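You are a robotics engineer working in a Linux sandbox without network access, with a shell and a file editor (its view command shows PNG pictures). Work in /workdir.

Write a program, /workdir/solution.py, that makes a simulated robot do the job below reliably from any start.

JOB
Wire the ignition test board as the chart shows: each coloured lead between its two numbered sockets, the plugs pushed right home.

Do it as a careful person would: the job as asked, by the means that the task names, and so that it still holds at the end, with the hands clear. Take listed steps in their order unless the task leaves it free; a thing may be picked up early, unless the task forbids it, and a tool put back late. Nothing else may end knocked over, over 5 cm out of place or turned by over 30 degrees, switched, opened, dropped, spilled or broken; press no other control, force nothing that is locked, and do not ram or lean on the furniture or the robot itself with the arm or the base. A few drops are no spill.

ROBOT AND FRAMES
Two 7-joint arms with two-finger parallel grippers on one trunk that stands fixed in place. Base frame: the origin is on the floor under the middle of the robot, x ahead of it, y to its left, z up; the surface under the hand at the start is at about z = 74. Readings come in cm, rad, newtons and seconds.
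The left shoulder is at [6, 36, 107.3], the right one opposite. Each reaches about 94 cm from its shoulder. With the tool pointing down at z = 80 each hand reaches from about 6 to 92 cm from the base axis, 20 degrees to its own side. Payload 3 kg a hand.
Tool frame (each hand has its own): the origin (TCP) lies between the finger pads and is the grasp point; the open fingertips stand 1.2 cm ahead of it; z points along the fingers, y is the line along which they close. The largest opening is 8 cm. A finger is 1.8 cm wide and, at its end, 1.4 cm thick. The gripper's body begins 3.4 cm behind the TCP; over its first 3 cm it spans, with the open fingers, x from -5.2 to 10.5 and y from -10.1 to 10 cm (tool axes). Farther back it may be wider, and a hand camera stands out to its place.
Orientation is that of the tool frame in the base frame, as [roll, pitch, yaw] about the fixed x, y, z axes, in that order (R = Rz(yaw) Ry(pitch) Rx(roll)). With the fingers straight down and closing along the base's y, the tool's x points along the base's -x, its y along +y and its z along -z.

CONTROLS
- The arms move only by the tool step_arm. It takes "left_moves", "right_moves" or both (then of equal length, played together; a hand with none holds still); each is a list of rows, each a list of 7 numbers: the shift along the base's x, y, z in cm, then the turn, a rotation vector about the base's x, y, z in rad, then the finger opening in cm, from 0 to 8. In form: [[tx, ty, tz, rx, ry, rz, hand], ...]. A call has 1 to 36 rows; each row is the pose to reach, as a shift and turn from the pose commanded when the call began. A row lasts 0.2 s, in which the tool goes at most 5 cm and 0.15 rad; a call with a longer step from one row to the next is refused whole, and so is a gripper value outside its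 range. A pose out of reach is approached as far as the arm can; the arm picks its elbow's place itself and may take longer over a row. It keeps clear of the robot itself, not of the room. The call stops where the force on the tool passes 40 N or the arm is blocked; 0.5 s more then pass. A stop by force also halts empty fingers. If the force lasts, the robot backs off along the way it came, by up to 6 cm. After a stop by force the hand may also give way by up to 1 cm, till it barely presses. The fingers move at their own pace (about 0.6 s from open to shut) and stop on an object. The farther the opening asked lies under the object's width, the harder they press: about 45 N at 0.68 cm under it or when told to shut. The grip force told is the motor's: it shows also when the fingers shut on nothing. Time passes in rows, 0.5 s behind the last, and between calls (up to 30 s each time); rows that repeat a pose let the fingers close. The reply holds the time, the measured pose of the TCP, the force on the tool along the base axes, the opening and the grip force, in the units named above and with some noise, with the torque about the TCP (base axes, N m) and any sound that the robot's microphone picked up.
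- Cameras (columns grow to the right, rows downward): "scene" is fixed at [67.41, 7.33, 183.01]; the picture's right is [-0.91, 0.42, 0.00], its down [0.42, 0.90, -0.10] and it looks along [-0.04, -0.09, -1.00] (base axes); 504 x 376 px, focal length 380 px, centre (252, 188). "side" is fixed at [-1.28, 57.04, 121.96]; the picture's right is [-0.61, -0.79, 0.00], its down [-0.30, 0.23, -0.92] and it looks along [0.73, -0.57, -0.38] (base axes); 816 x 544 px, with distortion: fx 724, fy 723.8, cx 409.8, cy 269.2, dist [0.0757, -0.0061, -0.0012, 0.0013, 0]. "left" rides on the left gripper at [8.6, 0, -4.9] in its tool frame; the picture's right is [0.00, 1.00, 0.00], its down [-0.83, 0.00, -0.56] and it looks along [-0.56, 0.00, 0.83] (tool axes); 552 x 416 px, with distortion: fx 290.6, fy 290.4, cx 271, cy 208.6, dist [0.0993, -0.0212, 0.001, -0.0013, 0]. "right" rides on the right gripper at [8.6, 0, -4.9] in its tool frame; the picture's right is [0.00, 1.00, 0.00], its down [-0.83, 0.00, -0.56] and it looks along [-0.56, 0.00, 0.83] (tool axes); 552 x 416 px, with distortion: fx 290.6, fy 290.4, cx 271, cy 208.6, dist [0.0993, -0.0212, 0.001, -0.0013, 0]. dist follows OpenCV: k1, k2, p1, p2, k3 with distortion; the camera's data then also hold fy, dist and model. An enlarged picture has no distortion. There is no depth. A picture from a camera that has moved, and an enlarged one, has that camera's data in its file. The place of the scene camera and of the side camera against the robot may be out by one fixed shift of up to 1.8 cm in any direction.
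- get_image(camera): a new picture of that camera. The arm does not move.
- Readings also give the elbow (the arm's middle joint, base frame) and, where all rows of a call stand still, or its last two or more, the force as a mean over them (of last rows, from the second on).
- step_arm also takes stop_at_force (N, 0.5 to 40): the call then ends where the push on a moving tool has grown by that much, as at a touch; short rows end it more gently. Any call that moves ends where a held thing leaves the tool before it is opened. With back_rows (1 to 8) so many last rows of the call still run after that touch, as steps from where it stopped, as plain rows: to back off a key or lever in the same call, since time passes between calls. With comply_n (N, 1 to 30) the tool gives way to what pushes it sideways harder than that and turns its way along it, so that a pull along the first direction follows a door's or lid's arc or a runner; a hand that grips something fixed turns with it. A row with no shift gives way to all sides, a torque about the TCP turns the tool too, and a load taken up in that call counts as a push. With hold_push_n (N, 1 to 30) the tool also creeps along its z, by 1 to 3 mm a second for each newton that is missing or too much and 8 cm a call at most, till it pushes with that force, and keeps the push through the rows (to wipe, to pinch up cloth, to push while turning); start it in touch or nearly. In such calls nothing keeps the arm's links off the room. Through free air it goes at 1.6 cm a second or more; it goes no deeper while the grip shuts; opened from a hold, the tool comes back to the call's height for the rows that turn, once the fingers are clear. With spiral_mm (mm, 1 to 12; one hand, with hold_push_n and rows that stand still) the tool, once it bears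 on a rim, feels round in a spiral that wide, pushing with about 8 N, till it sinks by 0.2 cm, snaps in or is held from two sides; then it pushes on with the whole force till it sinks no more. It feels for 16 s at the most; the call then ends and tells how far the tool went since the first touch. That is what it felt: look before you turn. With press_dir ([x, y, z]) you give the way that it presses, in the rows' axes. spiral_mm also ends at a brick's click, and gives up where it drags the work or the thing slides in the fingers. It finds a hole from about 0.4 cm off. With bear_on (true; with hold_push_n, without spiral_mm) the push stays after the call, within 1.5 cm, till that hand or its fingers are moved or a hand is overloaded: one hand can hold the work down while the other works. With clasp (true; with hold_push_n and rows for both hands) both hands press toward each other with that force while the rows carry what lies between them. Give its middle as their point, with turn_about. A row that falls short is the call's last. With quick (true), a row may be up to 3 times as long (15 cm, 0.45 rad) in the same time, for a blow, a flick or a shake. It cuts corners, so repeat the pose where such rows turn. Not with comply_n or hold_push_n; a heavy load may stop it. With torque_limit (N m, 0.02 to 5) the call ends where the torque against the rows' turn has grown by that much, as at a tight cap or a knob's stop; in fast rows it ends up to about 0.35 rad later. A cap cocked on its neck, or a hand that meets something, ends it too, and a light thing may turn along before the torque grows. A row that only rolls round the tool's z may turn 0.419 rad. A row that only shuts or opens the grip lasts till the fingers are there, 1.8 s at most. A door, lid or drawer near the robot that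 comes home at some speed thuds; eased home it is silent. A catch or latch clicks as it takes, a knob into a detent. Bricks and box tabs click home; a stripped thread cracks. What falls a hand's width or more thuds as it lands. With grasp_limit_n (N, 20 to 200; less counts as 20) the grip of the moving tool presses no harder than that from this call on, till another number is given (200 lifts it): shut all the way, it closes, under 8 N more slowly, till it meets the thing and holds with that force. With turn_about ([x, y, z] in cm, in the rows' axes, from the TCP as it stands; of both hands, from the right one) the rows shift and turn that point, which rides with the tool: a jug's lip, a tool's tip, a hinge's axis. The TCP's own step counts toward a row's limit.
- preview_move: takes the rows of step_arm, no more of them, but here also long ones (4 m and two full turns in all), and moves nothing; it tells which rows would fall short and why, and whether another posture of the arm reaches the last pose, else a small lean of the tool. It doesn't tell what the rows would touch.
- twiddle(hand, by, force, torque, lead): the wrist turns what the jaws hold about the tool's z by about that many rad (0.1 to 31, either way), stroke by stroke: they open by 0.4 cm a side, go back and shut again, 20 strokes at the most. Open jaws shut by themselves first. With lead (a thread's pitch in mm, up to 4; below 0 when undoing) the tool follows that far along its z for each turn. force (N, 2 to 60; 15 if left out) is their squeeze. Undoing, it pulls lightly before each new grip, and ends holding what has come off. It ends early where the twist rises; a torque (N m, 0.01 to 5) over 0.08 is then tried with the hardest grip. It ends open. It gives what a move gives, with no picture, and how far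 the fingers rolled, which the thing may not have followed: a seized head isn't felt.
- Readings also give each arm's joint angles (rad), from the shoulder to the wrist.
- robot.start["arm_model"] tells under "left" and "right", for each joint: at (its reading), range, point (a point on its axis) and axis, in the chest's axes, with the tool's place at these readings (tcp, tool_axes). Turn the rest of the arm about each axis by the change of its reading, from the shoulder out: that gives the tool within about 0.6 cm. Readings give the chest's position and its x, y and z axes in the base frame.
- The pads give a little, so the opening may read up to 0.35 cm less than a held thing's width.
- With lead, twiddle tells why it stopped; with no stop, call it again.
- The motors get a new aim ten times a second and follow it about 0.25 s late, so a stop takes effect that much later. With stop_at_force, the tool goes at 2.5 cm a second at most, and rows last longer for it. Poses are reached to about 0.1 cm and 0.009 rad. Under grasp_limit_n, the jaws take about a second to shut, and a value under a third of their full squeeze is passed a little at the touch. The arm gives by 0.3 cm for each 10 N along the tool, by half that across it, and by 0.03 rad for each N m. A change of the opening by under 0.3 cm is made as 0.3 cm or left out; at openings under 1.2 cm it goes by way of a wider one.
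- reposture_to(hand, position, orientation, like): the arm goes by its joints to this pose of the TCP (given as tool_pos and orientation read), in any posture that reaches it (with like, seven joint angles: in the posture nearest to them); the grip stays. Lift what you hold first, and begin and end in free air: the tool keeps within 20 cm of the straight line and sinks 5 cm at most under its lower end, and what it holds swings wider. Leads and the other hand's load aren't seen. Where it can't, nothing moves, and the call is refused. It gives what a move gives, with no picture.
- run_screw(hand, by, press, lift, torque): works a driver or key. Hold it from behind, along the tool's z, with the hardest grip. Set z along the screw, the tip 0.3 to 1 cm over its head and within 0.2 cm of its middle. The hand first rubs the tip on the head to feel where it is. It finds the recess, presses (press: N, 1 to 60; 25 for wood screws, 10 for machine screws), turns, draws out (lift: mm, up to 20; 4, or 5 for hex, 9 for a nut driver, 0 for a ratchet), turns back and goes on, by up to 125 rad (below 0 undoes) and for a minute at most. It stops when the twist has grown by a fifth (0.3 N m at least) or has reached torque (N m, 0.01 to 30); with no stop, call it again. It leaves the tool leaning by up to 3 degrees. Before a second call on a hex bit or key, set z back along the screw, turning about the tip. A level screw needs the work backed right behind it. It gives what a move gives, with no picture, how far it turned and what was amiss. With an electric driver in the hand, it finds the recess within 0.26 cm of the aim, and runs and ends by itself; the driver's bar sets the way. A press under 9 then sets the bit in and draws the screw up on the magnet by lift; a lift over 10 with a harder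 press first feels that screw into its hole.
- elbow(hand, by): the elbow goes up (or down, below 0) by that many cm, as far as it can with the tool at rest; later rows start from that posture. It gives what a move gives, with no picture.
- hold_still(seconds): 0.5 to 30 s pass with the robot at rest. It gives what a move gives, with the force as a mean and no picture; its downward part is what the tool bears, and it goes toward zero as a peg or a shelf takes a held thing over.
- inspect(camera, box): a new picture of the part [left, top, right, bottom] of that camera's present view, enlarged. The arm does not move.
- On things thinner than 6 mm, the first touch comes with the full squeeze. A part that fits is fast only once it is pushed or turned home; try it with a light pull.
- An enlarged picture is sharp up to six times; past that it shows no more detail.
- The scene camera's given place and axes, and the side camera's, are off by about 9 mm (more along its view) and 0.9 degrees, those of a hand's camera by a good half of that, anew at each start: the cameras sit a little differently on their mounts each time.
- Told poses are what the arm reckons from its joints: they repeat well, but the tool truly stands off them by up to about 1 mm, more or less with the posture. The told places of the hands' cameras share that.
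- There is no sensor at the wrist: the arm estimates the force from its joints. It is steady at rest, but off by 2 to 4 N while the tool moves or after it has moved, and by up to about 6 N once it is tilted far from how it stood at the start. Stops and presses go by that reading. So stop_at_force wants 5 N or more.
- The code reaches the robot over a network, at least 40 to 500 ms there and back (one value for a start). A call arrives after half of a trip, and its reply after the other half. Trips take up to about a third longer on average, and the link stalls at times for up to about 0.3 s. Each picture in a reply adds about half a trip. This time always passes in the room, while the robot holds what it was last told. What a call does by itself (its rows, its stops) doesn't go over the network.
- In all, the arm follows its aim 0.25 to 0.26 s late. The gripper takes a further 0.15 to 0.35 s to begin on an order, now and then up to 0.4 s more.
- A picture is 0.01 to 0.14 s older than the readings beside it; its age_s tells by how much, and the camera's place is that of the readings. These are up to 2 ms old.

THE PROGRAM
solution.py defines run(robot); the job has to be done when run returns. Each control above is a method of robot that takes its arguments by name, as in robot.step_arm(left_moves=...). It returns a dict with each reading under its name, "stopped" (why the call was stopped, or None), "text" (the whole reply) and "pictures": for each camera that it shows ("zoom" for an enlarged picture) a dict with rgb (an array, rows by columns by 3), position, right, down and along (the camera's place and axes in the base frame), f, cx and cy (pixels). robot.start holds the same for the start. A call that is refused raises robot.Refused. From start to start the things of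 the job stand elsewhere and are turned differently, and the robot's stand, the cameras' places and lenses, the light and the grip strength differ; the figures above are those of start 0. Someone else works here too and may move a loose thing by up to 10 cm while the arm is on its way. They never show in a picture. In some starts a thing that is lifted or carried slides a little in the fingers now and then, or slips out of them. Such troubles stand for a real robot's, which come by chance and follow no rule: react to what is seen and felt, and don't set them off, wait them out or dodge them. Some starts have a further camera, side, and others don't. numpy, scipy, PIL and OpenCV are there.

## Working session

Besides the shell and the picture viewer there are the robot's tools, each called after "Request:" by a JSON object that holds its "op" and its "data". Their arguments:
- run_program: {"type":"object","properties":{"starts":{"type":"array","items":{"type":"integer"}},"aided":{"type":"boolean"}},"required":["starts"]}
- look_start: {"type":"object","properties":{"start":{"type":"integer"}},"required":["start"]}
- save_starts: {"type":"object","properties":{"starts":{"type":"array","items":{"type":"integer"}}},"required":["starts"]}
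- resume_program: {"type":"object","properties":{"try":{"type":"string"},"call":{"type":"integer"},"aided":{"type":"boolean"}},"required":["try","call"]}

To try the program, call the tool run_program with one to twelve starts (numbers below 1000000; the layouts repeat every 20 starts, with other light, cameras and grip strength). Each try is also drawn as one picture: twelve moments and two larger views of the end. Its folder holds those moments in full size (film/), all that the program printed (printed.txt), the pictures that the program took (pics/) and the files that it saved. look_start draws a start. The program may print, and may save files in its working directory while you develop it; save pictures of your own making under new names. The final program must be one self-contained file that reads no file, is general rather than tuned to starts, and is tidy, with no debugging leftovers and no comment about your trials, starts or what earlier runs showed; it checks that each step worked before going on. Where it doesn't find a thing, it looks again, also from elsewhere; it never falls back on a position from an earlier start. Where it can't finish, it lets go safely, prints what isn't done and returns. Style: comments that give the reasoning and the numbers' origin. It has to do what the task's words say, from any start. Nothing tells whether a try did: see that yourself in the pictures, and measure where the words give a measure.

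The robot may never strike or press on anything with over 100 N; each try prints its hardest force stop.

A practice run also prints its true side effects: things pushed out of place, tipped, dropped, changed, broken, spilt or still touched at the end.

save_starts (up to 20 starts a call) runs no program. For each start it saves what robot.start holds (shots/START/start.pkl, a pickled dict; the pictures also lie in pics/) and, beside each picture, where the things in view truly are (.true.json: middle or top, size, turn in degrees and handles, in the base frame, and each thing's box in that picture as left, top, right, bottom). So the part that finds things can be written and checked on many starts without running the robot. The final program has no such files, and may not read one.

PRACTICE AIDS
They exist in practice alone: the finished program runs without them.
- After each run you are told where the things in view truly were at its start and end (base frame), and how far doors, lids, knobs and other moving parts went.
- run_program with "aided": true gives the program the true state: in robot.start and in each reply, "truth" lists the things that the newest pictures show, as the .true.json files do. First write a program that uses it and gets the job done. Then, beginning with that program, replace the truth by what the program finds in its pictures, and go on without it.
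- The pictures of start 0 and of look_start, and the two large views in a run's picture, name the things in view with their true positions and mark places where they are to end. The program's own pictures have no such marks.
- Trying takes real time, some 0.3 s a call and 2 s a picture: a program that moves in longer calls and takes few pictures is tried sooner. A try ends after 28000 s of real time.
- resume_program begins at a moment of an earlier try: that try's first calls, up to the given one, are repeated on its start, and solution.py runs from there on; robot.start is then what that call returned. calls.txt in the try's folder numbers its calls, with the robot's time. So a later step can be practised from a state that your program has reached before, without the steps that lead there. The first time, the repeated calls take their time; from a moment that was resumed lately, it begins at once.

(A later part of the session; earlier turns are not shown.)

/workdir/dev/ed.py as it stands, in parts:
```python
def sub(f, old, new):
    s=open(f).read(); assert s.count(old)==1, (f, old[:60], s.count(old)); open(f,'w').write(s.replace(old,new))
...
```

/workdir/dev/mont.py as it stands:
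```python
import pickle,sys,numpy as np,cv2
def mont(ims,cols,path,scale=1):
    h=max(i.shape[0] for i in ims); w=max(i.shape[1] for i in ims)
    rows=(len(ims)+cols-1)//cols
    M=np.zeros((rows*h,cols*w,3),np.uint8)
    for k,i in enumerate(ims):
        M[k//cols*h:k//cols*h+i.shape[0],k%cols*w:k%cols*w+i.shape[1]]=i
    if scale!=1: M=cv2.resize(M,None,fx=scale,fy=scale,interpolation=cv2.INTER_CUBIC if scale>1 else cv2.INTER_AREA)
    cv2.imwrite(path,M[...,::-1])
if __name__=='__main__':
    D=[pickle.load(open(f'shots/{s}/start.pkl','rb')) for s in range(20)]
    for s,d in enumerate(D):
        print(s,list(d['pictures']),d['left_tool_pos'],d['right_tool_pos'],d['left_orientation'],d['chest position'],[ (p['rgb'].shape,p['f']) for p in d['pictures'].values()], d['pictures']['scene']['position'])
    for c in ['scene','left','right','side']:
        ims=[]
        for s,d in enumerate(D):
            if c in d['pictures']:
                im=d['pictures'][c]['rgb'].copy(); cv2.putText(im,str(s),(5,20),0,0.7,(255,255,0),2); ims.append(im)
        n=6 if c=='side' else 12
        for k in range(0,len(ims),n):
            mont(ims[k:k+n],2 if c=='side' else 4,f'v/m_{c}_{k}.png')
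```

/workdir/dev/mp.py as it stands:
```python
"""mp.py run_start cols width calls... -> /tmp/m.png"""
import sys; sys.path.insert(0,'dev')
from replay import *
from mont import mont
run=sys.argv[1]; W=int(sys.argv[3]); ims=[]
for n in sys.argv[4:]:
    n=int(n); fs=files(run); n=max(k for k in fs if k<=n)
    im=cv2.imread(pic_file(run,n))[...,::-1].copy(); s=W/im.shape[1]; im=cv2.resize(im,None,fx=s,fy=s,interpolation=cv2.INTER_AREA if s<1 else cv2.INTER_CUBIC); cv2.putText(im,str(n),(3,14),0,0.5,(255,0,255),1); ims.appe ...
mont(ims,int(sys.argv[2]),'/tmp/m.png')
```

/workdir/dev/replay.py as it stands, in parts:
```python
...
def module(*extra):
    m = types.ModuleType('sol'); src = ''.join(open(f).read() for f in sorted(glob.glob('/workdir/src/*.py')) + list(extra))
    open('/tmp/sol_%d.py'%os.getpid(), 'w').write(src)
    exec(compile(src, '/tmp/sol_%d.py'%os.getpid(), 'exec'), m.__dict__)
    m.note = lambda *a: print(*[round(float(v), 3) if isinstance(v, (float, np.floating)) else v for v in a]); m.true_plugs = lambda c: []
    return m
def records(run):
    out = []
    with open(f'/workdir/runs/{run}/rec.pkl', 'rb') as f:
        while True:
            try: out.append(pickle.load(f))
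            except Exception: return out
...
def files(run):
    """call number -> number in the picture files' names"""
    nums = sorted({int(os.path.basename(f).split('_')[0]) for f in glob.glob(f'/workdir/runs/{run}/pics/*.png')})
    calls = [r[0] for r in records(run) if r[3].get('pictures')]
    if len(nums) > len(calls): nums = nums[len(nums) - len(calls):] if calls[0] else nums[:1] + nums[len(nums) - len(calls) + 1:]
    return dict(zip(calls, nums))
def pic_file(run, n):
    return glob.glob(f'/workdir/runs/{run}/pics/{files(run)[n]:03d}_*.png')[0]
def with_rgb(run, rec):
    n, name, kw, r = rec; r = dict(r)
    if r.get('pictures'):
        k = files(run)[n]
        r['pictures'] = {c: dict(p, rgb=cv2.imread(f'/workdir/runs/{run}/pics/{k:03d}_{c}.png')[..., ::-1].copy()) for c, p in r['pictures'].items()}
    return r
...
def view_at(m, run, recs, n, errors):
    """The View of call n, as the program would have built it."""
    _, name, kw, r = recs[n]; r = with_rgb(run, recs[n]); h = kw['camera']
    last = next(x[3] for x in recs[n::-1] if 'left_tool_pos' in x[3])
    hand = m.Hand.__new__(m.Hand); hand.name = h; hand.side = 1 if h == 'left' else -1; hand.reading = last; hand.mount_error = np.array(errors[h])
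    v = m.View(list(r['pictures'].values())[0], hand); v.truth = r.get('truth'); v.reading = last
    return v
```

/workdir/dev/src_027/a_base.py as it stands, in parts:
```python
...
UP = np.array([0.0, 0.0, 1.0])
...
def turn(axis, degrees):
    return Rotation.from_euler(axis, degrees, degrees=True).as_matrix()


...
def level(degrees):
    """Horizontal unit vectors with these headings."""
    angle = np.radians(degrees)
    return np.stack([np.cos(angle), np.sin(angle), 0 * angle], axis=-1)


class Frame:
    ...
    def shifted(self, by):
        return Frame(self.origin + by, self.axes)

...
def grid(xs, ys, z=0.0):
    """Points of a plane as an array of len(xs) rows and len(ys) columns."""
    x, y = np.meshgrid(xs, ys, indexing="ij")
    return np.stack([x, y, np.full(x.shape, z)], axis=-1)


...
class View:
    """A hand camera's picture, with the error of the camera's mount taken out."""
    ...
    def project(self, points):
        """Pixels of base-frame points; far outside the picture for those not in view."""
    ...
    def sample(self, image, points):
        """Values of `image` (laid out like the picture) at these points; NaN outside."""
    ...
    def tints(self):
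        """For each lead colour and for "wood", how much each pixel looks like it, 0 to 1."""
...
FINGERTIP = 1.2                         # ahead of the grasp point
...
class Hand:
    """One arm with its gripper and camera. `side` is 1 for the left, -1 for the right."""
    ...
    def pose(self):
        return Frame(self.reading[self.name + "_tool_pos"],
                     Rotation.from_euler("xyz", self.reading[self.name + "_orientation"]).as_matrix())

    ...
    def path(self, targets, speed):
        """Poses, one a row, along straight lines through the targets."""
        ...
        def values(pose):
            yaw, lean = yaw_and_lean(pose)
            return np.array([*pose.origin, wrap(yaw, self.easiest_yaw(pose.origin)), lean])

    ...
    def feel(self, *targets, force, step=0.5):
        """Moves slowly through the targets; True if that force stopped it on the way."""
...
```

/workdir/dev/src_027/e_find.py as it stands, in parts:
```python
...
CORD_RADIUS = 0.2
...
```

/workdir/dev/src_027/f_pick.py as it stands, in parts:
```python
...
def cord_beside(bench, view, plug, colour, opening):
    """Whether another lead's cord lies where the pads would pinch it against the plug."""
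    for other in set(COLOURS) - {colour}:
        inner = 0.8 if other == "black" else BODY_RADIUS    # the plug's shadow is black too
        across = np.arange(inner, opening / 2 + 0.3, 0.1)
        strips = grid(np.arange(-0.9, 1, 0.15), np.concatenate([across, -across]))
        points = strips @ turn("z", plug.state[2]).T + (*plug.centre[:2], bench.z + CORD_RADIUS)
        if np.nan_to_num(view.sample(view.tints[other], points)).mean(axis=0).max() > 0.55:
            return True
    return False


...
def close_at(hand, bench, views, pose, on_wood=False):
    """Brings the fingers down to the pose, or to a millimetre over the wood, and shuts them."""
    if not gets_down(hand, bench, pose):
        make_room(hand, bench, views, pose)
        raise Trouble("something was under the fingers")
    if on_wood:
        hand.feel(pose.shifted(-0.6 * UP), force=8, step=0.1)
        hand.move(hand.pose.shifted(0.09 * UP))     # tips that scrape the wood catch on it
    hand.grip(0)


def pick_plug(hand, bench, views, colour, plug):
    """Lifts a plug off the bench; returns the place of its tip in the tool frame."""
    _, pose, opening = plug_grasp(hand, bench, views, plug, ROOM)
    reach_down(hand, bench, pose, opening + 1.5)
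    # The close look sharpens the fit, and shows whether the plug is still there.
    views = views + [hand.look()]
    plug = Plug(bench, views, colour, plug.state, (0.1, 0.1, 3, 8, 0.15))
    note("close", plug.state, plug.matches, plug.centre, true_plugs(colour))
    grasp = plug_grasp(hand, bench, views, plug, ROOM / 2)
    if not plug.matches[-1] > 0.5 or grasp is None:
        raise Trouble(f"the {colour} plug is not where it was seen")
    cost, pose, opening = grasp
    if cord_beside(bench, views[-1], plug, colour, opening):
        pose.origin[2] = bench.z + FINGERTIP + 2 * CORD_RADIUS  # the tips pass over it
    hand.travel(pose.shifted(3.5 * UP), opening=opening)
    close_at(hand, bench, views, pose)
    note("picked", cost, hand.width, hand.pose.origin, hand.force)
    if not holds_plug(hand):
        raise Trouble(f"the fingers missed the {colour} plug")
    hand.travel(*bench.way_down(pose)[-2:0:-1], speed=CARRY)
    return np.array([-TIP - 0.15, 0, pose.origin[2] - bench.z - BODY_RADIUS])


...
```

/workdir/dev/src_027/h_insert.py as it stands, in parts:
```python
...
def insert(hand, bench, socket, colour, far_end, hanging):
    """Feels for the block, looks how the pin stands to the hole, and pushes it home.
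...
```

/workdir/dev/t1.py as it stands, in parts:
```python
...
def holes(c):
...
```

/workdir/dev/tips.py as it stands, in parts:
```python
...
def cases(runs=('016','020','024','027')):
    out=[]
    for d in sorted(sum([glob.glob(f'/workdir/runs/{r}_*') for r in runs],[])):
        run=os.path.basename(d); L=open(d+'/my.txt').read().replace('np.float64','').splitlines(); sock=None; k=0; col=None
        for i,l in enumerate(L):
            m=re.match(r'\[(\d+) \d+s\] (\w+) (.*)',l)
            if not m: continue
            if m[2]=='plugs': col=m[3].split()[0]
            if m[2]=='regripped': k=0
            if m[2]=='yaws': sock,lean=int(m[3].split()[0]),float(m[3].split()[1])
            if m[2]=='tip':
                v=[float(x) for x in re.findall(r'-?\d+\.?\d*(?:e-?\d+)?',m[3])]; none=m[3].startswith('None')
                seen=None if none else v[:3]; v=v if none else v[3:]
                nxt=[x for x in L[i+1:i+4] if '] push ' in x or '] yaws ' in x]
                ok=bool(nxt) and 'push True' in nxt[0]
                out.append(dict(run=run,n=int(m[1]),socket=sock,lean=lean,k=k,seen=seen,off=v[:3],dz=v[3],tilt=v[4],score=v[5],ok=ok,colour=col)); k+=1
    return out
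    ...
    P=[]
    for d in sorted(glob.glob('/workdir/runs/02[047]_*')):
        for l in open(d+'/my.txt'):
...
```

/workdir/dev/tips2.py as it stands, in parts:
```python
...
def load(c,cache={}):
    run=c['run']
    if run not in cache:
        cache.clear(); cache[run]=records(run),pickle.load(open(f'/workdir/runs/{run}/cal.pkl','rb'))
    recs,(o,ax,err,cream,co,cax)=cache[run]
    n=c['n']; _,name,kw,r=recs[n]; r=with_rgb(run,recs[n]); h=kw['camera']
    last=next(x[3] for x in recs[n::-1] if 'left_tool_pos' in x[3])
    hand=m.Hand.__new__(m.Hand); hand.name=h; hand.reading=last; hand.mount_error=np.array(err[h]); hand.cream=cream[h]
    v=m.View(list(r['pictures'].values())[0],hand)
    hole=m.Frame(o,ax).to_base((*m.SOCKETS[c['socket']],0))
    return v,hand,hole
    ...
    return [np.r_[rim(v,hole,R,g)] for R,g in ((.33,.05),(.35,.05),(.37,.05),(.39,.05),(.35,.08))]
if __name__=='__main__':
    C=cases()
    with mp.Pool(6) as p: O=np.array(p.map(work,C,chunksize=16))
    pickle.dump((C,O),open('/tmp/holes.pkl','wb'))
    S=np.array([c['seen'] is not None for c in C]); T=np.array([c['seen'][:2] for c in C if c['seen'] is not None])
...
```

```bash
cd /workdir && cat > /tmp/c.py <<'E'
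import sys,glob,os; sys.path.insert(0,'/workdir/dev')
from replay import *
for d in sorted(glob.glob('/workdir/runs/02[0-7]_*')):
    run=os.path.basename(d)
    try: R=records(run)
    except Exception as e: continue
    for i,(n,call,kw,r) in enumerate(R):
        if 'heard: ' in r.get('text','') and 'thud' in r['text']: print('THUD',run,n)
        if kw.get('stop_at_force')==8:
            h='left' if 'left_moves' in kw else 'right'
            if r[h+'_tool_pos'][2]<76.2 and i+2<len(R):
                out=[]
                for k in range(3):
                    q=R[i+k][3]; m=R[i+k][2].get(h+'_moves')
                    if m is None: break
                    out.append(f"{m[-1][2]:+.2f} z={q[h+'_tool_pos'][2]:.2f} f={q[h+'_contact_force'][2]:.1f} {'STOP' if q['stopped'] else ''}")
                print(run,n,' | '.join(out),R[i+2][3].get(h+'_width'))
E
python3 /tmp/c.py; python3 dev/mp.py 027_start2018 3 500 87 90 99 124
```

```text
020_start1012 203 -2.00 z=75.21 f=0.7 STOP | +0.00 z=75.21 f=0.2  | +25.64 z=100.84 f=0.4  0.26
020_start1012 516 -1.98 z=75.25 f=0.8 STOP | +0.00 z=75.36 f=3.8  | +25.49 z=100.74 f=-1.4  0.26
020_start1015 205 -2.07 z=75.25 f=0.3 STOP | +0.00 z=75.25 f=0.3  | +25.68 z=100.91 f=-1.9  0.2
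020_start1015 469 -2.04 z=75.22 f=-0.7 STOP | +0.00 z=75.24 f=-0.7  | +25.69 z=100.90 f=-2.8  0.25
020_start1017 381 -2.03 z=75.24 f=3.5 STOP | +0.00 z=75.40 f=5.3  | +25.54 z=100.76 f=-0.4  0.23
020_start1038 377 -2.08 z=75.23 f=-0.9 STOP | +0.00 z=75.25 f=-1.9  | +25.64 z=100.86 f=0.4  0.2
020_start1039 220 -2.01 z=75.22 f=-1.2 STOP | +0.00 z=75.21 f=-1.2  | +25.69 z=100.90 f=-0.7  0.14
THUD 020_start1039 239
020_start1039 243 -2.04 z=75.19 f=-0.8 STOP | +0.00 z=75.19 f=-1.0  | +25.71 z=100.91 f=0.4  0.2
021_start1019 15 -0.59 z=75.26 f=1.7 STOP | +0.00 z=75.26 f=2.2  None
021_start1039 15 -0.60 z=75.21 f=-0.4 STOP | +0.00 z=75.22 f=-0.1  None
022_start1012 14 -0.48 z=75.21 f=0.7 STOP | +0.00 z=75.22 f=0.7  | +25.76 z=100.99 f=-1.0  0.26
022_start1015 14 -0.58 z=75.26 f=-0.7 STOP | +0.00 z=75.26 f=-0.8  | +25.78 z=101.03 f=-1.4  0.24
022_start1016 14 -0.61 z=75.20 f=1.2 STOP | +0.00 z=75.20 f=1.4  | +25.77 z=100.98 f=1.8  0.18
022_start1017 15 -0.59 z=75.23 f=0.5 STOP | +0.00 z=75.28 f=2.5  | +25.71 z=100.92 f=1.5  0.19
022_start1038 14 -0.54 z=75.22 f=0.4 STOP | +0.00 z=75.24 f=-1.3  | +25.74 z=100.92 f=-0.9  0.2
022_start1039 14 -0.59 z=75.21 f=0.4 STOP | +0.00 z=75.22 f=0.2  | +25.75 z=100.94 f=-0.9  0.17
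024_start1000 216 -0.45 z=75.16 f=6.6  | +0.00 z=75.17 f=7.5  | +25.84 z=100.72 f=-0.6  0.22
024_start1000 476 -0.60 z=75.25 f=1.5 STOP | +0.00 z=75.26 f=2.1 STOP | +0.10 z=75.35 f=2.5  0.18
024_start1001 209 -0.60 z=75.24 f=0.5 STOP | +0.00 z=75.25 f=-0.4  | +25.81 z=101.06 f=0.0  0.24
024_start1002 213 -0.51 z=75.23 f=8.5  | +0.00 z=75.22 f=2.9 STOP | +0.10 z=75.31 f=0.9  0.18
024_start1005 451 -0.54 z=75.21 f=0.6 STOP | +0.00 z=75.24 f=0.0  | +25.71 z=100.89 f=-1.2  0.26
024_start1006 205 -0.60 z=75.27 f=0.6 STOP | +0.00 z=75.27 f=0.5  | +25.78 z=101.03 f=-0.6  0.13
024_start1007 220 -0.64 z=75.22 f=0.1 STOP | +0.00 z=75.22 f=0.3  | +25.80 z=101.00 f=0.6  0.21
024_start1007 235 -0.59 z=75.22 f=0.0 STOP | +0.00 z=75.23 f=-0.6  | +25.79 z=101.00 f=-0.5  0.23
024_start1009 408 -0.65 z=75.26 f=1.1 STOP | +0.00 z=75.25 f=1.1  | +25.75 z=100.95 f=-0.6  0.2
024_start1009 500 -0.50 z=75.24 f=-0.5 STOP | +0.00 z=75.24 f=-0.2  | +25.76 z=100.99 f=0.3  0.2
024_start1011 206 -0.57 z=75.26 f=1.5 STOP | +0.00 z=75.27 f=1.0  | +25.69 z=100.92 f=-1.2  0.23
024_start1011 462 -0.60 z=75.22 f=0.4 STOP | +0.00 z=75.23 f=2.8 STOP | +0.10 z=75.32 f=-1.3  0.23
024_start1013 209 -0.61 z=75.28 f=1.1 STOP | +0.00 z=75.28 f=0.0  | +25.80 z=101.06 f=-0.5  0.15
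024_start1013 494 -0.53 z=75.26 f=0.9 STOP | +0.00 z=75.25 f=0.8  | +25.83 z=101.06 f=-0.2  0.2
024_start1059 209 -0.55 z=75.25 f=2.0 STOP | +0.00 z=75.26 f=1.8  | +25.75 z=100.97 f=0.3  0.26
026_start1000 38 -0.50 z=75.16 f=7.5  | +0.09 z=75.16 f=5.7  | +0.00 z=75.16 f=3.3  0.18
026_start1000 54 -0.69 z=75.24 f=1.5 STOP | +0.09 z=75.26 f=1.4  | +0.00 z=75.26 f=1.5  0.2
026_start1000 70 -0.58 z=75.18 f=2.3 STOP | +0.09 z=75.27 f=0.6  | +0.00 z=75.27 f=0.6  0.24
026_start1000 87 -0.70 z=75.56 f=3.6 STOP | +0.09 z=75.57 f=1.4  | +0.00 z=75.61 f=2.2  0.11
026_start1001 38 -0.64 z=75.24 f=2.3 STOP | +0.09 z=75.35 f=0.1  | +0.00 z=75.36 f=0.2  0.29
026_start1001 54 -0.59 z=75.29 f=0.4 STOP | +0.09 z=75.39 f=0.0  | +0.00 z=75.40 f=0.7  0.24
026_start1001 70 -0.57 z=75.22 f=3.6 STOP | +0.09 z=75.34 f=0.6  | +0.00 z=75.36 f=-0.4  0.24
THUD 026_start1001 73
026_start1001 86 -0.58 z=75.30 f=0.3 STOP | +0.09 z=75.41 f=0.1  | +0.00 z=75.40 f=0.6  0.24
026_start1002 38 -0.52 z=75.22 f=0.0 STOP | +0.09 z=75.30 f=-0.2  | +0.00 z=75.30 f=-0.2  0.18
026_start1002 54 -0.54 z=75.21 f=0.2 STOP | +0.09 z=75.32 f=-0.1  | +0.00 z=75.33 f=0.0  0.22
026_start1002 70 -0.64 z=75.24 f=2.5 STOP | +0.09 z=75.34 f=1.6  | +0.00 z=75.33 f=1.5  0.18
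026_start1002 86 -0.64 z=75.23 f=-1.8 STOP | +0.09 z=75.33 f=-2.1  | +0.00 z=75.34 f=-2.1  0.3
026_start1011 38 -0.52 z=75.26 f=0.1 STOP | +0.09 z=75.34 f=-0.6  | +0.00 z=75.35 f=-0.5  0.26
026_start1011 54 -0.63 z=75.24 f=1.1 STOP | +0.09 z=75.32 f=0.9  | +0.00 z=75.32 f=1.0  0.23
026_start1011 70 -0.55 z=75.23 f=0.0 STOP | +0.09 z=75.36 f=-0.6  | +0.00 z=75.35 f=-0.2  0.26
026_start1011 87 -0.56 z=75.21 f=0.4 STOP | +0.09 z=75.34 f=-1.0  | +0.00 z=75.34 f=-0.8  0.23
027_start2008 380 -0.60 z=75.24 f=2.7 STOP | +0.09 z=75.33 f=-0.1  | +0.00 z=75.32 f=0.0  0.19
027_start2009 452 -0.54 z=75.22 f=4.8  | +0.09 z=75.22 f=4.8  | +0.00 z=75.24 f=-0.3 STOP 0.24
027_start2011 215 -0.59 z=75.24 f=1.4 STOP | +0.09 z=75.28 f=0.4  | +0.00 z=75.26 f=0.9  0.25
027_start2011 515 -0.60 z=75.21 f=0.2 STOP | +0.09 z=75.30 f=-0.9  | +0.00 z=75.31 f=-1.0  0.29
027_start2012 206 -0.60 z=75.17 f=1.4 STOP | +0.09 z=75.29 f=0.2  | +0.00 z=75.29 f=0.5  0.25
027_start2013 213 -0.67 z=75.21 f=2.3 STOP | +0.09 z=75.28 f=1.7  | +0.00 z=75.28 f=1.7  0.23
027_start2013 396 -0.63 z=75.24 f=1.1 STOP | +0.09 z=75.35 f=0.2  | +0.00 z=75.34 f=0.3  0.21
027_start2015 347 -0.59 z=75.34 f=0.4 STOP | +0.09 z=75.38 f=-0.6  | +0.00 z=75.35 f=-0.2  0.22
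027_start2015 615 -0.56 z=75.29 f=-1.1 STOP | +0.09 z=75.38 f=-1.0  | +0.00 z=75.37 f=-1.0  0.24
027_start2016 229 -0.58 z=75.39 f=-1.5 STOP | +0.09 z=75.49 f=-1.4  | +0.00 z=75.51 f=-0.4  0.21
027_start2016 279 -0.64 z=75.25 f=-0.8 STOP | +0.09 z=75.38 f=-1.0  | +0.00 z=75.39 f=-1.0  0.21
027_start2017 370 -0.62 z=75.23 f=1.6 STOP | +0.09 z=75.34 f=-0.3  | +0.00 z=75.29 f=-0.4  0.17
THUD 027_start2018 102
027_start2018 449 -0.53 z=75.16 f=-0.3 STOP | +0.09 z=75.16 f=-0.2  | +0.00 z=75.18 f=-0.3  0.17
027_start2019 216 -0.59 z=75.32 f=0.9 STOP | +0.09 z=75.42 f=-0.4  | +0.00 z=75.40 f=0.8  0.33
```

View /tmp/m.png

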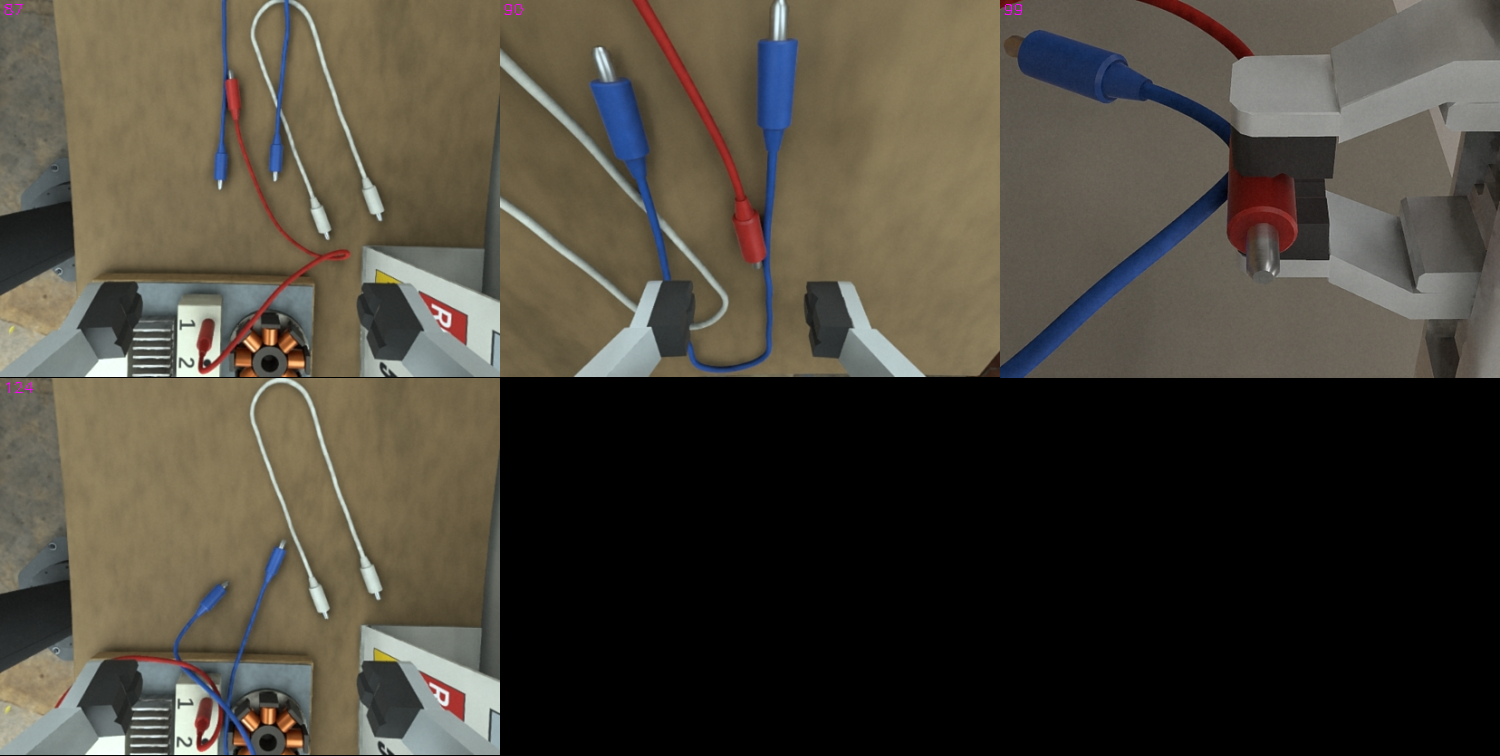

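```bash
cd /workdir && cat dev/replay.py | head -60; cat > dev/beside.py <<'E'
import sys,re,glob,os,pickle; sys.path.insert(0,'/workdir/dev')
from replay import *
import multiprocessing as mp
m=module()
def cases():
    out=[]
    for d in sorted(glob.glob('/workdir/runs/02[047]_*')):
        run=os.path.basename(d); L=open(d+'/my.txt').read().replace('np.float64','').splitlines(); col=None
        for i,l in enumerate(L):
            k=re.match(r'\[(\d+) \d+s\] (\w+) (.*)',l)
            if not k: continue
            if k[2]=='plugs': col=k[3].split()[0]
            if k[2]=='close':
                v=[float(x) for x in re.findall(r'-?\d+\.?\d*(?:e-?\d+)?|nan',k[3])]
                nx=L[i+1]; z=None
                if '] picked' in nx: w=[float(x) for x in re.findall(r'-?\d+\.?\d*(?:e-?\d+)?',nx.split('picked')[1])]; z=(w[1],w[4])
                out.append(dict(run=run,n=int(k[1]),state=v[:5],colour=col,picked=z))
    return out
def load(c,cache={}):
    run=c['run']
    if run not in cache:
        cache.clear(); cache[run]=records(run),pickle.load(open(f'/workdir/runs/{run}/cal.pkl','rb'))
    recs,(o,ax,err,cream,co,cax)=cache[run]
    n=c['n']; _,name,kw,r=recs[n]; r=with_rgb(run,recs[n]); h=kw['camera']
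    last=next(x[3] for x in recs[n::-1] if 'left_tool_pos' in x[3])
    hand=m.Hand.__new__(m.Hand); hand.name=h; hand.reading=last; hand.mount_error=np.array(err[h]); hand.cream=cream[h]
    return m.View(list(r['pictures'].values())[0],hand),o[2]-4
def work(c):
    view,z=load(c); st=c['state']; res=[]
    for other in set(m.COLOURS)-{c['colour']}:
        inner=0.8 if other=='black' else 0.6
        across=np.arange(inner,2.3/2+0.3,0.1)
        strips=m.grid(np.arange(-0.9,1,0.15),np.concatenate([across,-across]))
        pts=strips@m.turn('z',st[2]).T+(*st[:2],z+0.2)
        s=np.nan_to_num(view.sample(view.tints[other],pts))
        res.append((s.mean(axis=0).max(),s.max(axis=1).mean()))
    return np.max(res,axis=0), view.project(np.array([*st[:2],z+.6]))
if __name__=='__main__':
    C=cases()
    with mp.Pool(6) as p: O=p.map(work,C,chunksize=12)
    A=np.array([o[0] for o in O]); print(len(C),(A[:,0]>.55).sum(),[(t,(A[:,1]>t).sum()) for t in (.3,.4,.5,.6,.7)])
    from mont import mont
    ims=[]
    for k in np.argsort(-A[:,1])[:48]:
        c=C[k]; im=cv2.imread(pic_file(c['run'],c['n']))[...,::-1]; x,y=O[k][1].astype(int)
        im=cv2.resize(np.pad(im,((60,60),(60,60),(0,0)))[y+10:y+110,x+10:x+110],None,fx=1.9,fy=1.9)
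        cv2.putText(im,f"{A[k,0]:.2f} {A[k,1]:.2f} {c['picked'] and c['picked'][1]}",(2,12),0,.42,(255,0,255),1); cv2.putText(im,f"{c['run'][:3]} {c['run'][9:]} {c['n']}",(2,185),0,.42,(255,255,255),1); ims.append(im)
    mont(ims,8,'/tmp/m.png')
E
python3 dev/beside.py
```

```text
"""Offline access to a recorded run."""
import pickle, glob, cv2, numpy as np, types, os
np.set_printoptions(precision=3, suppress=True, linewidth=170)
def module(*extra):
    m = types.ModuleType('sol'); src = ''.join(open(f).read() for f in sorted(glob.glob('/workdir/src/*.py')) + list(extra))
    open('/tmp/sol_%d.py'%os.getpid(), 'w').write(src)
    exec(compile(src, '/tmp/sol_%d.py'%os.getpid(), 'exec'), m.__dict__)
    m.note = lambda *a: print(*[round(float(v), 3) if isinstance(v, (float, np.floating)) else v for v in a]); m.true_plugs = lambda c: []
    return m
def records(run):
    out = []
    with open(f'/workdir/runs/{run}/rec.pkl', 'rb') as f:
        while True:
            try: out.append(pickle.load(f))
            except Exception: return out
import functools
@functools.lru_cache(None)
def files(run):
    """call number -> number in the picture files' names"""
    nums = sorted({int(os.path.basename(f).split('_')[0]) for f in glob.glob(f'/workdir/runs/{run}/pics/*.png')})
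    calls = [r[0] for r in records(run) if r[3].get('pictures')]
    if len(nums) > len(calls): nums = nums[len(nums) - len(calls):] if calls[0] else nums[:1] + nums[len(nums) - len(calls) + 1:]
    return dict(zip(calls, nums))
def pic_file(run, n):
    return glob.glob(f'/workdir/runs/{run}/pics/{files(run)[n]:03d}_*.png')[0]
def with_rgb(run, rec):
    n, name, kw, r = rec; r = dict(r)
    if r.get('pictures'):
        k = files(run)[n]
        r['pictures'] = {c: dict(p, rgb=cv2.imread(f'/workdir/runs/{run}/pics/{k:03d}_{c}.png')[..., ::-1].copy()) for c, p in r['pictures'].items()}
    return r
class End(BaseException): pass
class Replay:
    class Refused(Exception): pass
    def __init__(s, run):
        s.run = run; s.recs = records(run); s.start = with_rgb(run, s.recs[0]); s.n = 0; s.truth = None
    def __getattr__(s, name):
        def f(**kw):
            s.n += 1
            if s.n >= len(s.recs) or s.recs[s.n][1] != name: raise End(f'{s.n} {name}')
            r = with_rgb(s.run, s.recs[s.n])
            if r.get('pictures'): s.truth = r.get('truth')
            return r
        return f
def view_at(m, run, recs, n, errors):
    """The View of call n, as the program would have built it."""
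    _, name, kw, r = recs[n]; r = with_rgb(run, recs[n]); h = kw['camera']
    last = next(x[3] for x in recs[n::-1] if 'left_tool_pos' in x[3])
    hand = m.Hand.__new__(m.Hand); hand.name = h; hand.side = 1 if h == 'left' else -1; hand.reading = last; hand.mount_error = np.array(errors[h])
    v = m.View(list(r['pictures'].values())[0], hand); v.truth = r.get('truth'); v.reading = last
    return v
392 19 [(0.3, np.int64(35)), (0.4, np.int64(31)), (0.5, np.int64(26)), (0.6, np.int64(20)), (0.7, np.int64(11))]
```

View /tmp/m.png

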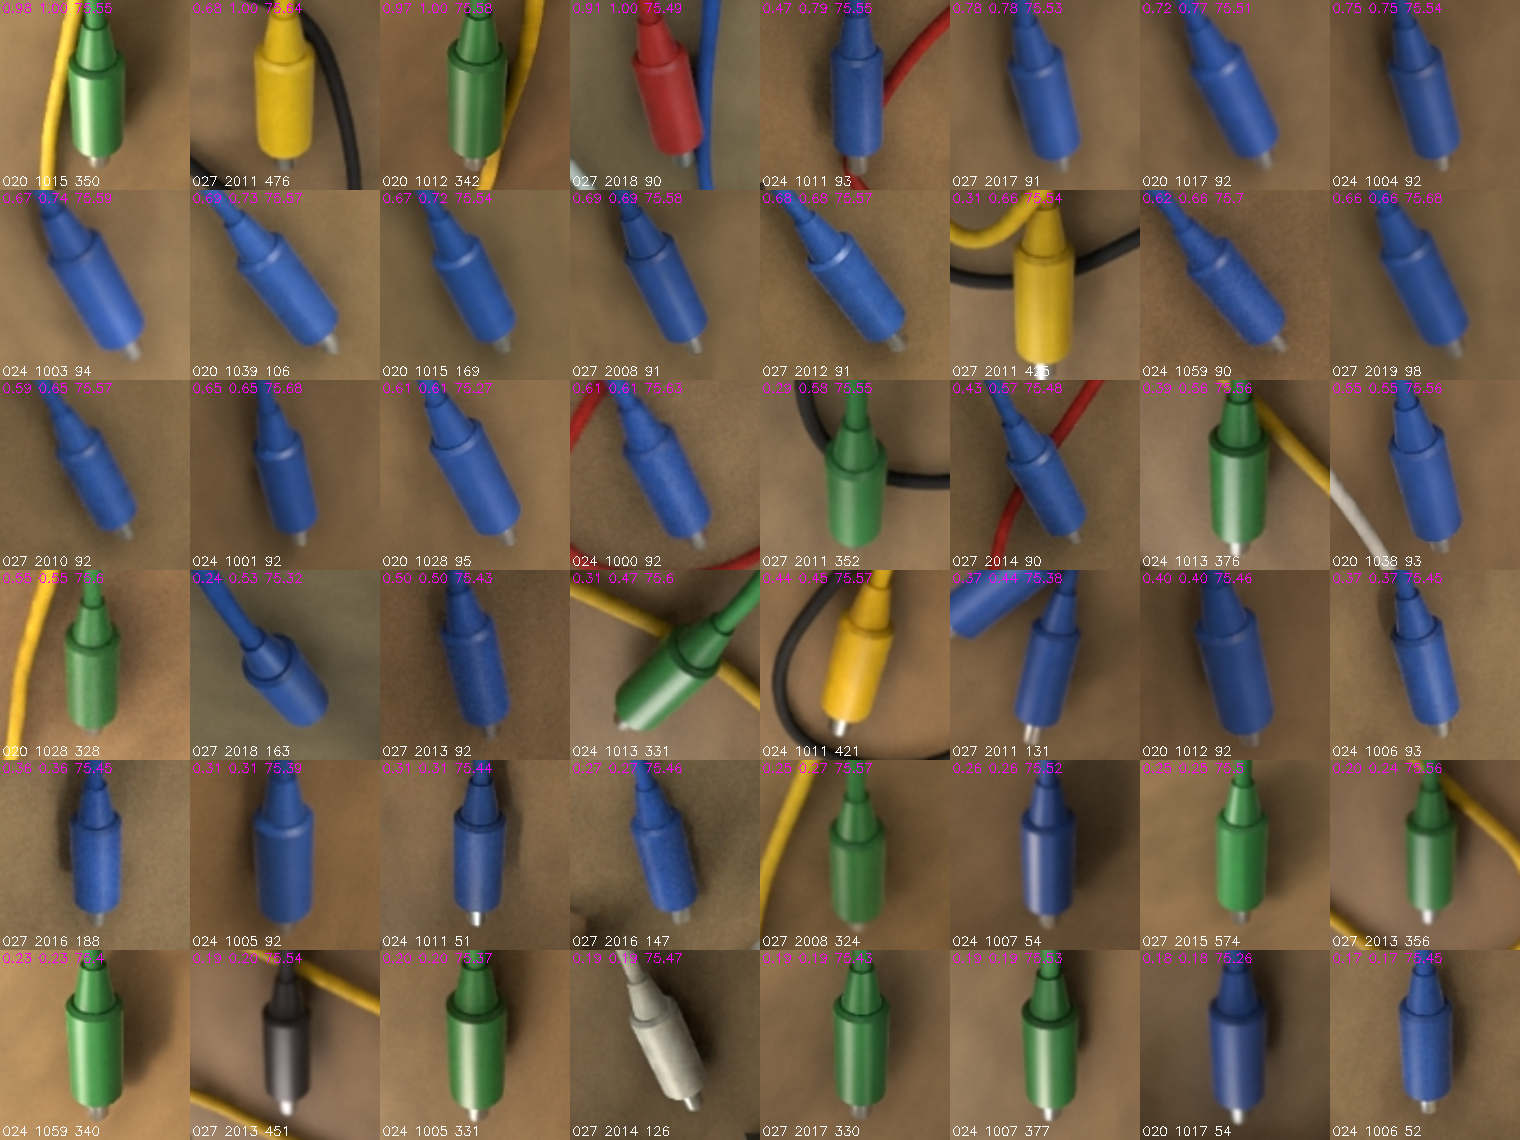

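```bash
cd /workdir && python3 - <<'E'
import sys; sys.path.insert(0,'dev')
from ed import *
f='src/f_pick.py'
sub(f,".mean(axis=0).max() > 0.55:",".max(axis=1).mean() > 0.6:")
sub(f,"""        pose.origin[2] = bench.z + FINGERTIP + 2 * CORD_RADIUS  # the tips pass over it
""","""        # The tips pass over it, and still reach just below the plug's axis.
        pose.origin[2] = bench.z + FINGERTIP + 2 * CORD_RADIUS + 0.07
""")
sub(f,"hand.feel(pose.shifted(-0.6 * UP), force=8, step=0.1)","hand.feel(pose.shifted(-1.3 * UP), force=8, step=0.1)")
E
cat > /tmp/hv.py <<'E'
import sys; sys.path.insert(0,'/workdir/dev')
from tips2 import *
from mont import mont
C,O=pickle.load(open('/tmp/holes.pkl','rb'))
o=O[:,2]
order=[k for k in np.argsort(o[:,2])][:40]
ims=[]
for k in sorted(order,key=lambda k:C[k]['run']):
    c=C[k]; v,hand,hole=load(c); im=v.rgb.astype(np.uint8).copy()
    mid=hole+np.r_[o[k,:2],0]
    for p in v.project(mid+0.37*m.level(np.arange(0,360,20))): cv2.circle(im,tuple(p.astype(int)),3,(255,0,255),-1)
    x,y=v.project(hole).astype(int); im=np.pad(im,((300,300),(300,300),(0,0)))[y+300-230:y+300+130,x+300-180:x+300+180]
    im=cv2.resize(im,(190,190),interpolation=cv2.INTER_AREA); cv2.putText(im,f"{o[k,2]:.2f} {'S' if c['seen'] is not None else ''} {np.hypot(*o[k,:2]):.2f}",(2,14),0,.5,(0,255,0),1); cv2.putText(im,f"{c['run'][:3]} {c['run'][9:]} {c['n']}",(2,185),0,.42,(255,0,0),1)
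    ims.append((o[k,2],im))
mont([i for _,i in sorted(ims,key=lambda x:x[0])],8,'/tmp/m.png')
E
python3 /tmp/hv.py
```

```text
(no output)
```

View /tmp/m.png

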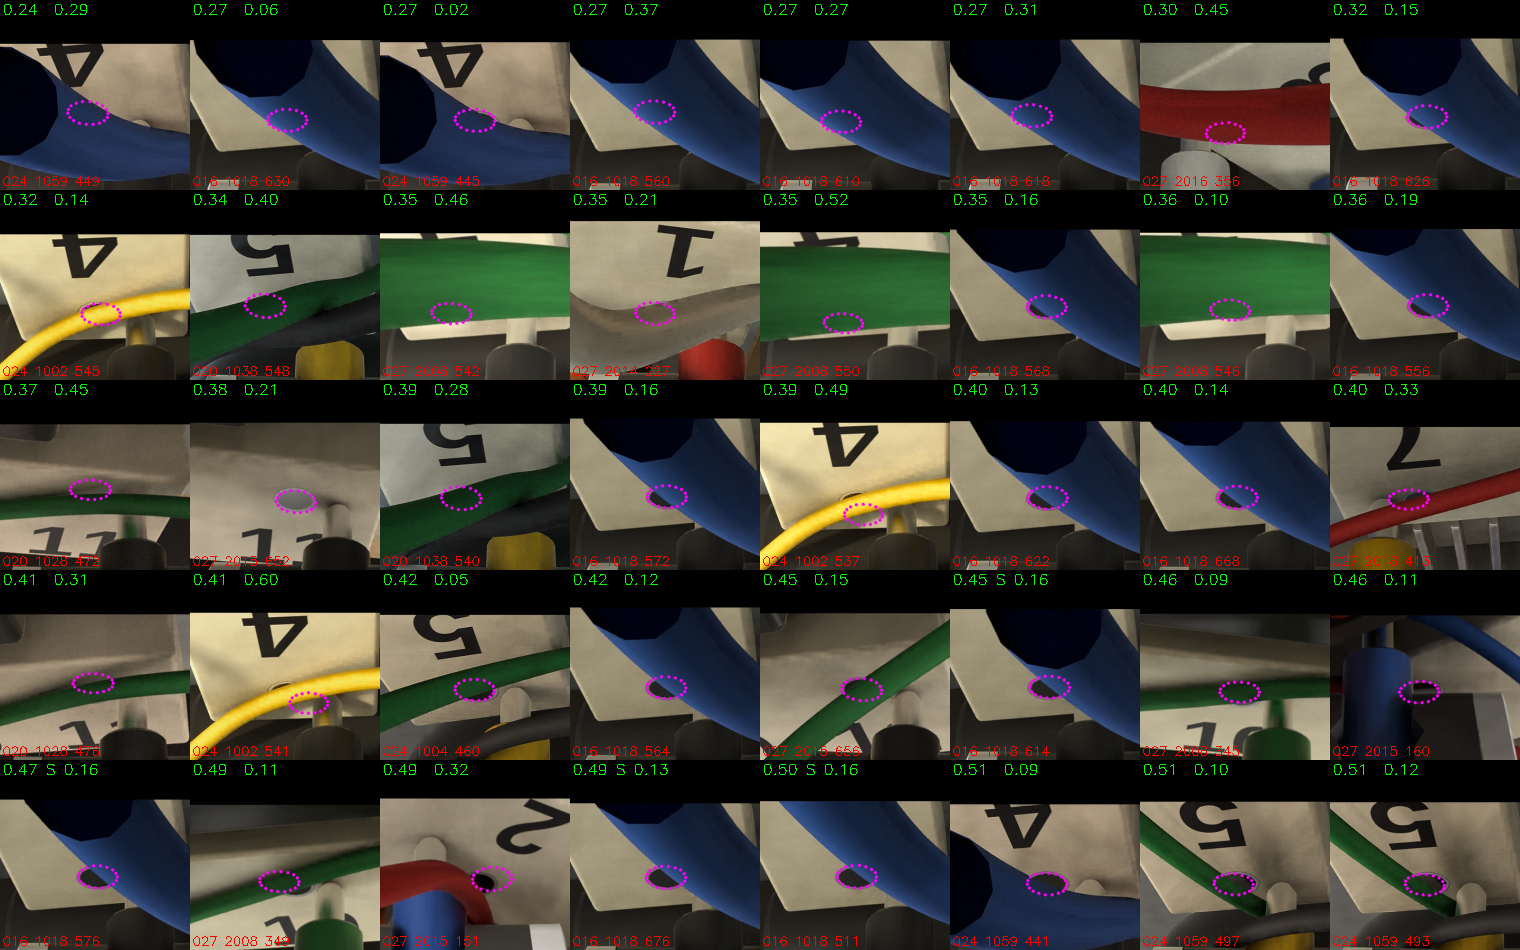

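```bash
cd /workdir && sed -i 's/\[:40\]/[40:72]/' /tmp/hv.py && python3 /tmp/hv.py
```

```text
(no output)
```

View /tmp/m.png

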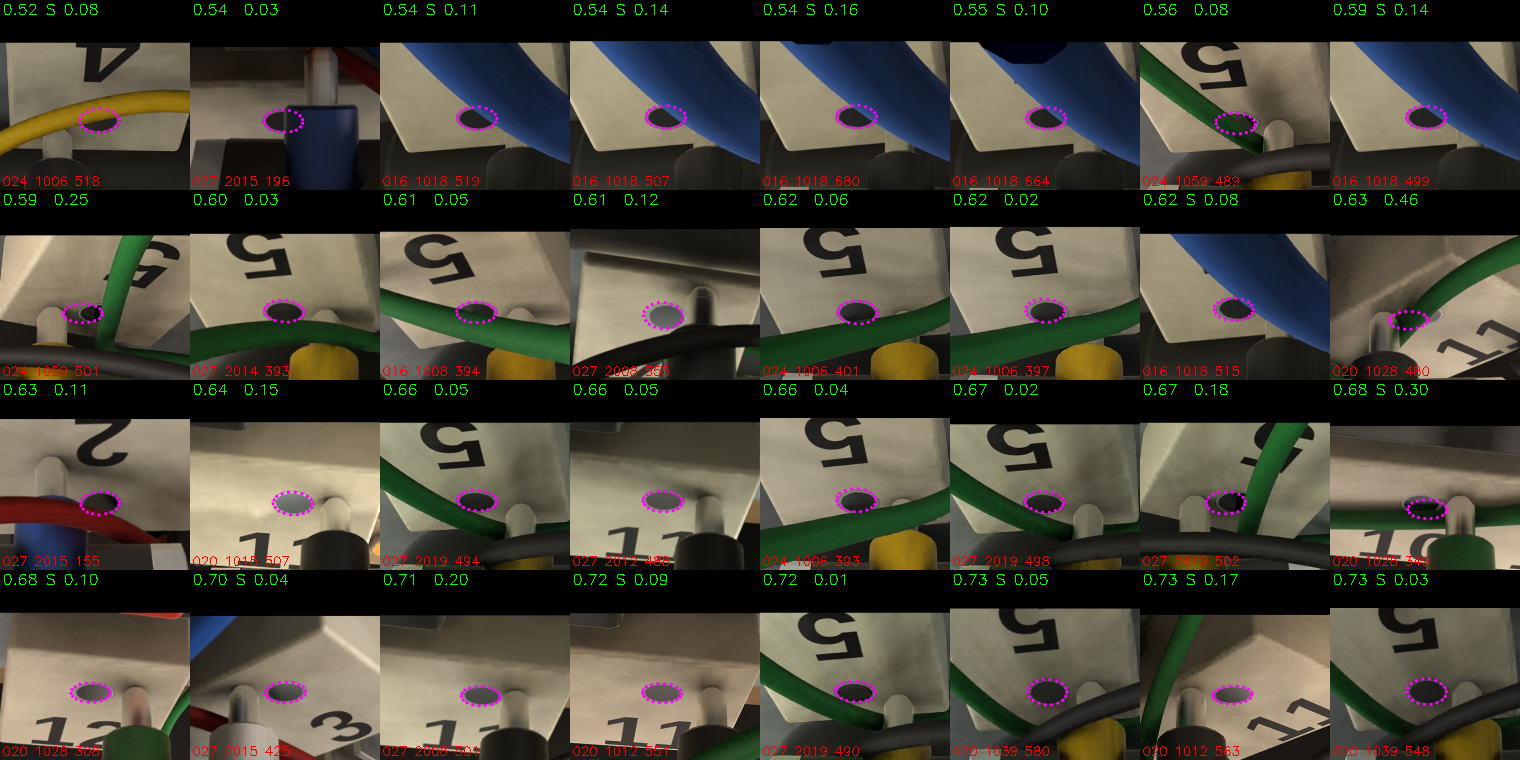

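```bash
cd /workdir && python3 dev/tips.py | tail -32 | cut -c1-150; grep -E "push" runs/027_start2019/my.txt | cut -c1-120
```

```text
536
366 [ 0.029  0.019 -0.111  0.664  0.616] [0.105 0.061 0.12  1.392 0.037]
[-0.016  0.039] 0.10288742502764311 [-0.334 -0.218 -0.162  0.001  0.175  0.246  0.308]
tilt [-2.875 -1.212 -0.75   0.375  2.438  5.263 16.875] dz [-0.499 -0.389 -0.312 -0.111  0.081  0.166  0.277] side [-0.135 -0.112 -0.076  0.018  0.116
016_start1014 174 red [-0.237, -0.05, -0.277] 1.0 0.632 True -0.26
016_start1018 189 red [0.279, 0.042, -0.029] 1.0 0.619 True 0.26
020_start1017 317 green [-0.13, 0.046, 0.227] 6.0 0.578 False -0.07
020_start1028 78 blue [0.329, -0.026, 0.0] 0.375 0.687 True 0.3
020_start1038 154 white [-0.278, 0.116, 0.007] 7.125 0.552 False -0.2
024_start1003 193 red [-0.295, 0.087, -0.08] 4.75 0.609 False -0.26
024_start1006 518 black [0.36, 0.055, 0.054] -0.75 0.556 True 0.31
027_start2011 411 yellow [0.04, 0.014, 0.305] 16.875 0.598 False 0.27
027_start2013 288 white [-0.021, 0.116, 0.156] 5.75 0.658 False 0.03
027_start2019 74 blue [-0.359, 0.122, 0.019] 4.0 0.611 False -0.33
seen [0.079 0.067 0.   ] [0.083 0.161 0.267 0.49 ]
024_start1001 [502 1016s] push True 0.95 [-0.119 -0.005 -0.95 ] 0.785 0.624 [ 0.5  0.1 -0.8] 1.1 []
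024_start1002 [376 834s] push True 0.679 [-0.079  0.11  -0.68 ] 0.665 0.658 [-0.7  0.7 -1.4] 1.07 []
024_start1004 [470 929s] push True 0.96 [ 0.05   0.115 -0.96 ] 0.755 0.628 [ 0.   0.  -0.1] 1.07 []
024_start1011 [505 975s] push True 0.92 [-0.008 -0.001 -0.92 ] 0.845 0.636 [ 0.3 -2.  -0.7] 1.09 []
024_start1013 [441 951s] push True 0.94 [-0.021 -0.011 -0.94 ] 0.815 0.54 [ 0.4  1.1 -0.2] 1.1 []
024_start1059 [517 992s] push True 0.94 [-0.132 -0.001 -0.94 ] 0.62 0.632 [-0.7  1.2  1.8] 1.12 []
027_start2014 [237 468s] push True 0.91 [-0.055  0.035 -0.91 ] 0.845 0.486 [-2.   0.4  0.5] 1.1 []
027_start2016 [486 938s] push True 0.93 [-0.06  -0.007 -0.93 ] 0.395 0.615 [-0.7 -0.3  0.5] 1.08 []
027_start2019 [125 248s] push True 0.829 [-0.02   0.059 -0.83 ] 0.77 0.593 [ 1.7 -0.7  1. ] 1.12 []
027_start2019 [509 1047s] push True 0.992 [-0.171 -0.038 -1.03 ] 0.71 0.647 [ 0.5  1.8 -1. ] 1.12 []
287 [[0.897 0.704 0.503]
 [0.91  0.875 0.554]
 [0.949 0.935 0.621]
 [1.03  0.995 0.68 ]]
[84 165s] push True 0.93 [-0.049  0.02  -0.93 ] 0.935 0.629 [-0.3  3.2  4.8] 1.09 []
[125 248s] push True 0.829 [-0.02   0.059 -0.83 ] 0.77 0.593 [ 1.7 -0.7  1. ] 1.12 []
[164 326s] push True 0.93 [-0.077 -0.027 -0.93 ] 0.95 0.625 [1.  1.2 1. ] 1.12 []
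[203 404s] push True 0.93 [-0.064 -0.038 -0.93 ] 0.92 0.656 [0.9 0.7 4.8] 1.09 []
[257 526s] push True 0.931 [-0.059  0.047 -0.93 ] 0.935 0.559 [1.4 2.8 4.7] 1.09 []
[294 606s] push True 0.94 [-0.06   0.007 -0.94 ] 0.92 0.605 [1.2 3.4 6.2] 1.12 []
[340 710s] push True 0.949 [ 0.039  0.026 -0.95 ] 0.965 0.586 [ 1.8 -0.2  0.1] 1.12 []
[377 786s] push True 0.911 [-0.012  0.008 -0.91 ] 0.965 0.595 [2.2 2.3 0.9] 1.12 []
[417 868s] push True 0.909 [-0.048 -0.027 -0.91 ] 0.935 0.668 [-1.4 -0.4 -1.1] 1.12 []
[455 944s] push True 0.91 [-0.028 -0.008 -0.91 ] 0.935 0.666 [1.8 0.2 1.2] 1.09 []
[506 1044s] push False 0.69 [ 0.019  0.032 -0.69 ] 0.365 0.62 [ 0.   2.9 -0.5] 1.12 []
[509 1047s] push True 0.992 [-0.171 -0.038 -1.03 ] 0.71 0.647 [ 0.5  1.8 -1. ] 1.12 []
[550 1136s] push True 0.97 [-0.001  0.031 -0.97 ] 0.95 0.634 [-0.2  1.9  0. ] 1.12 []
```

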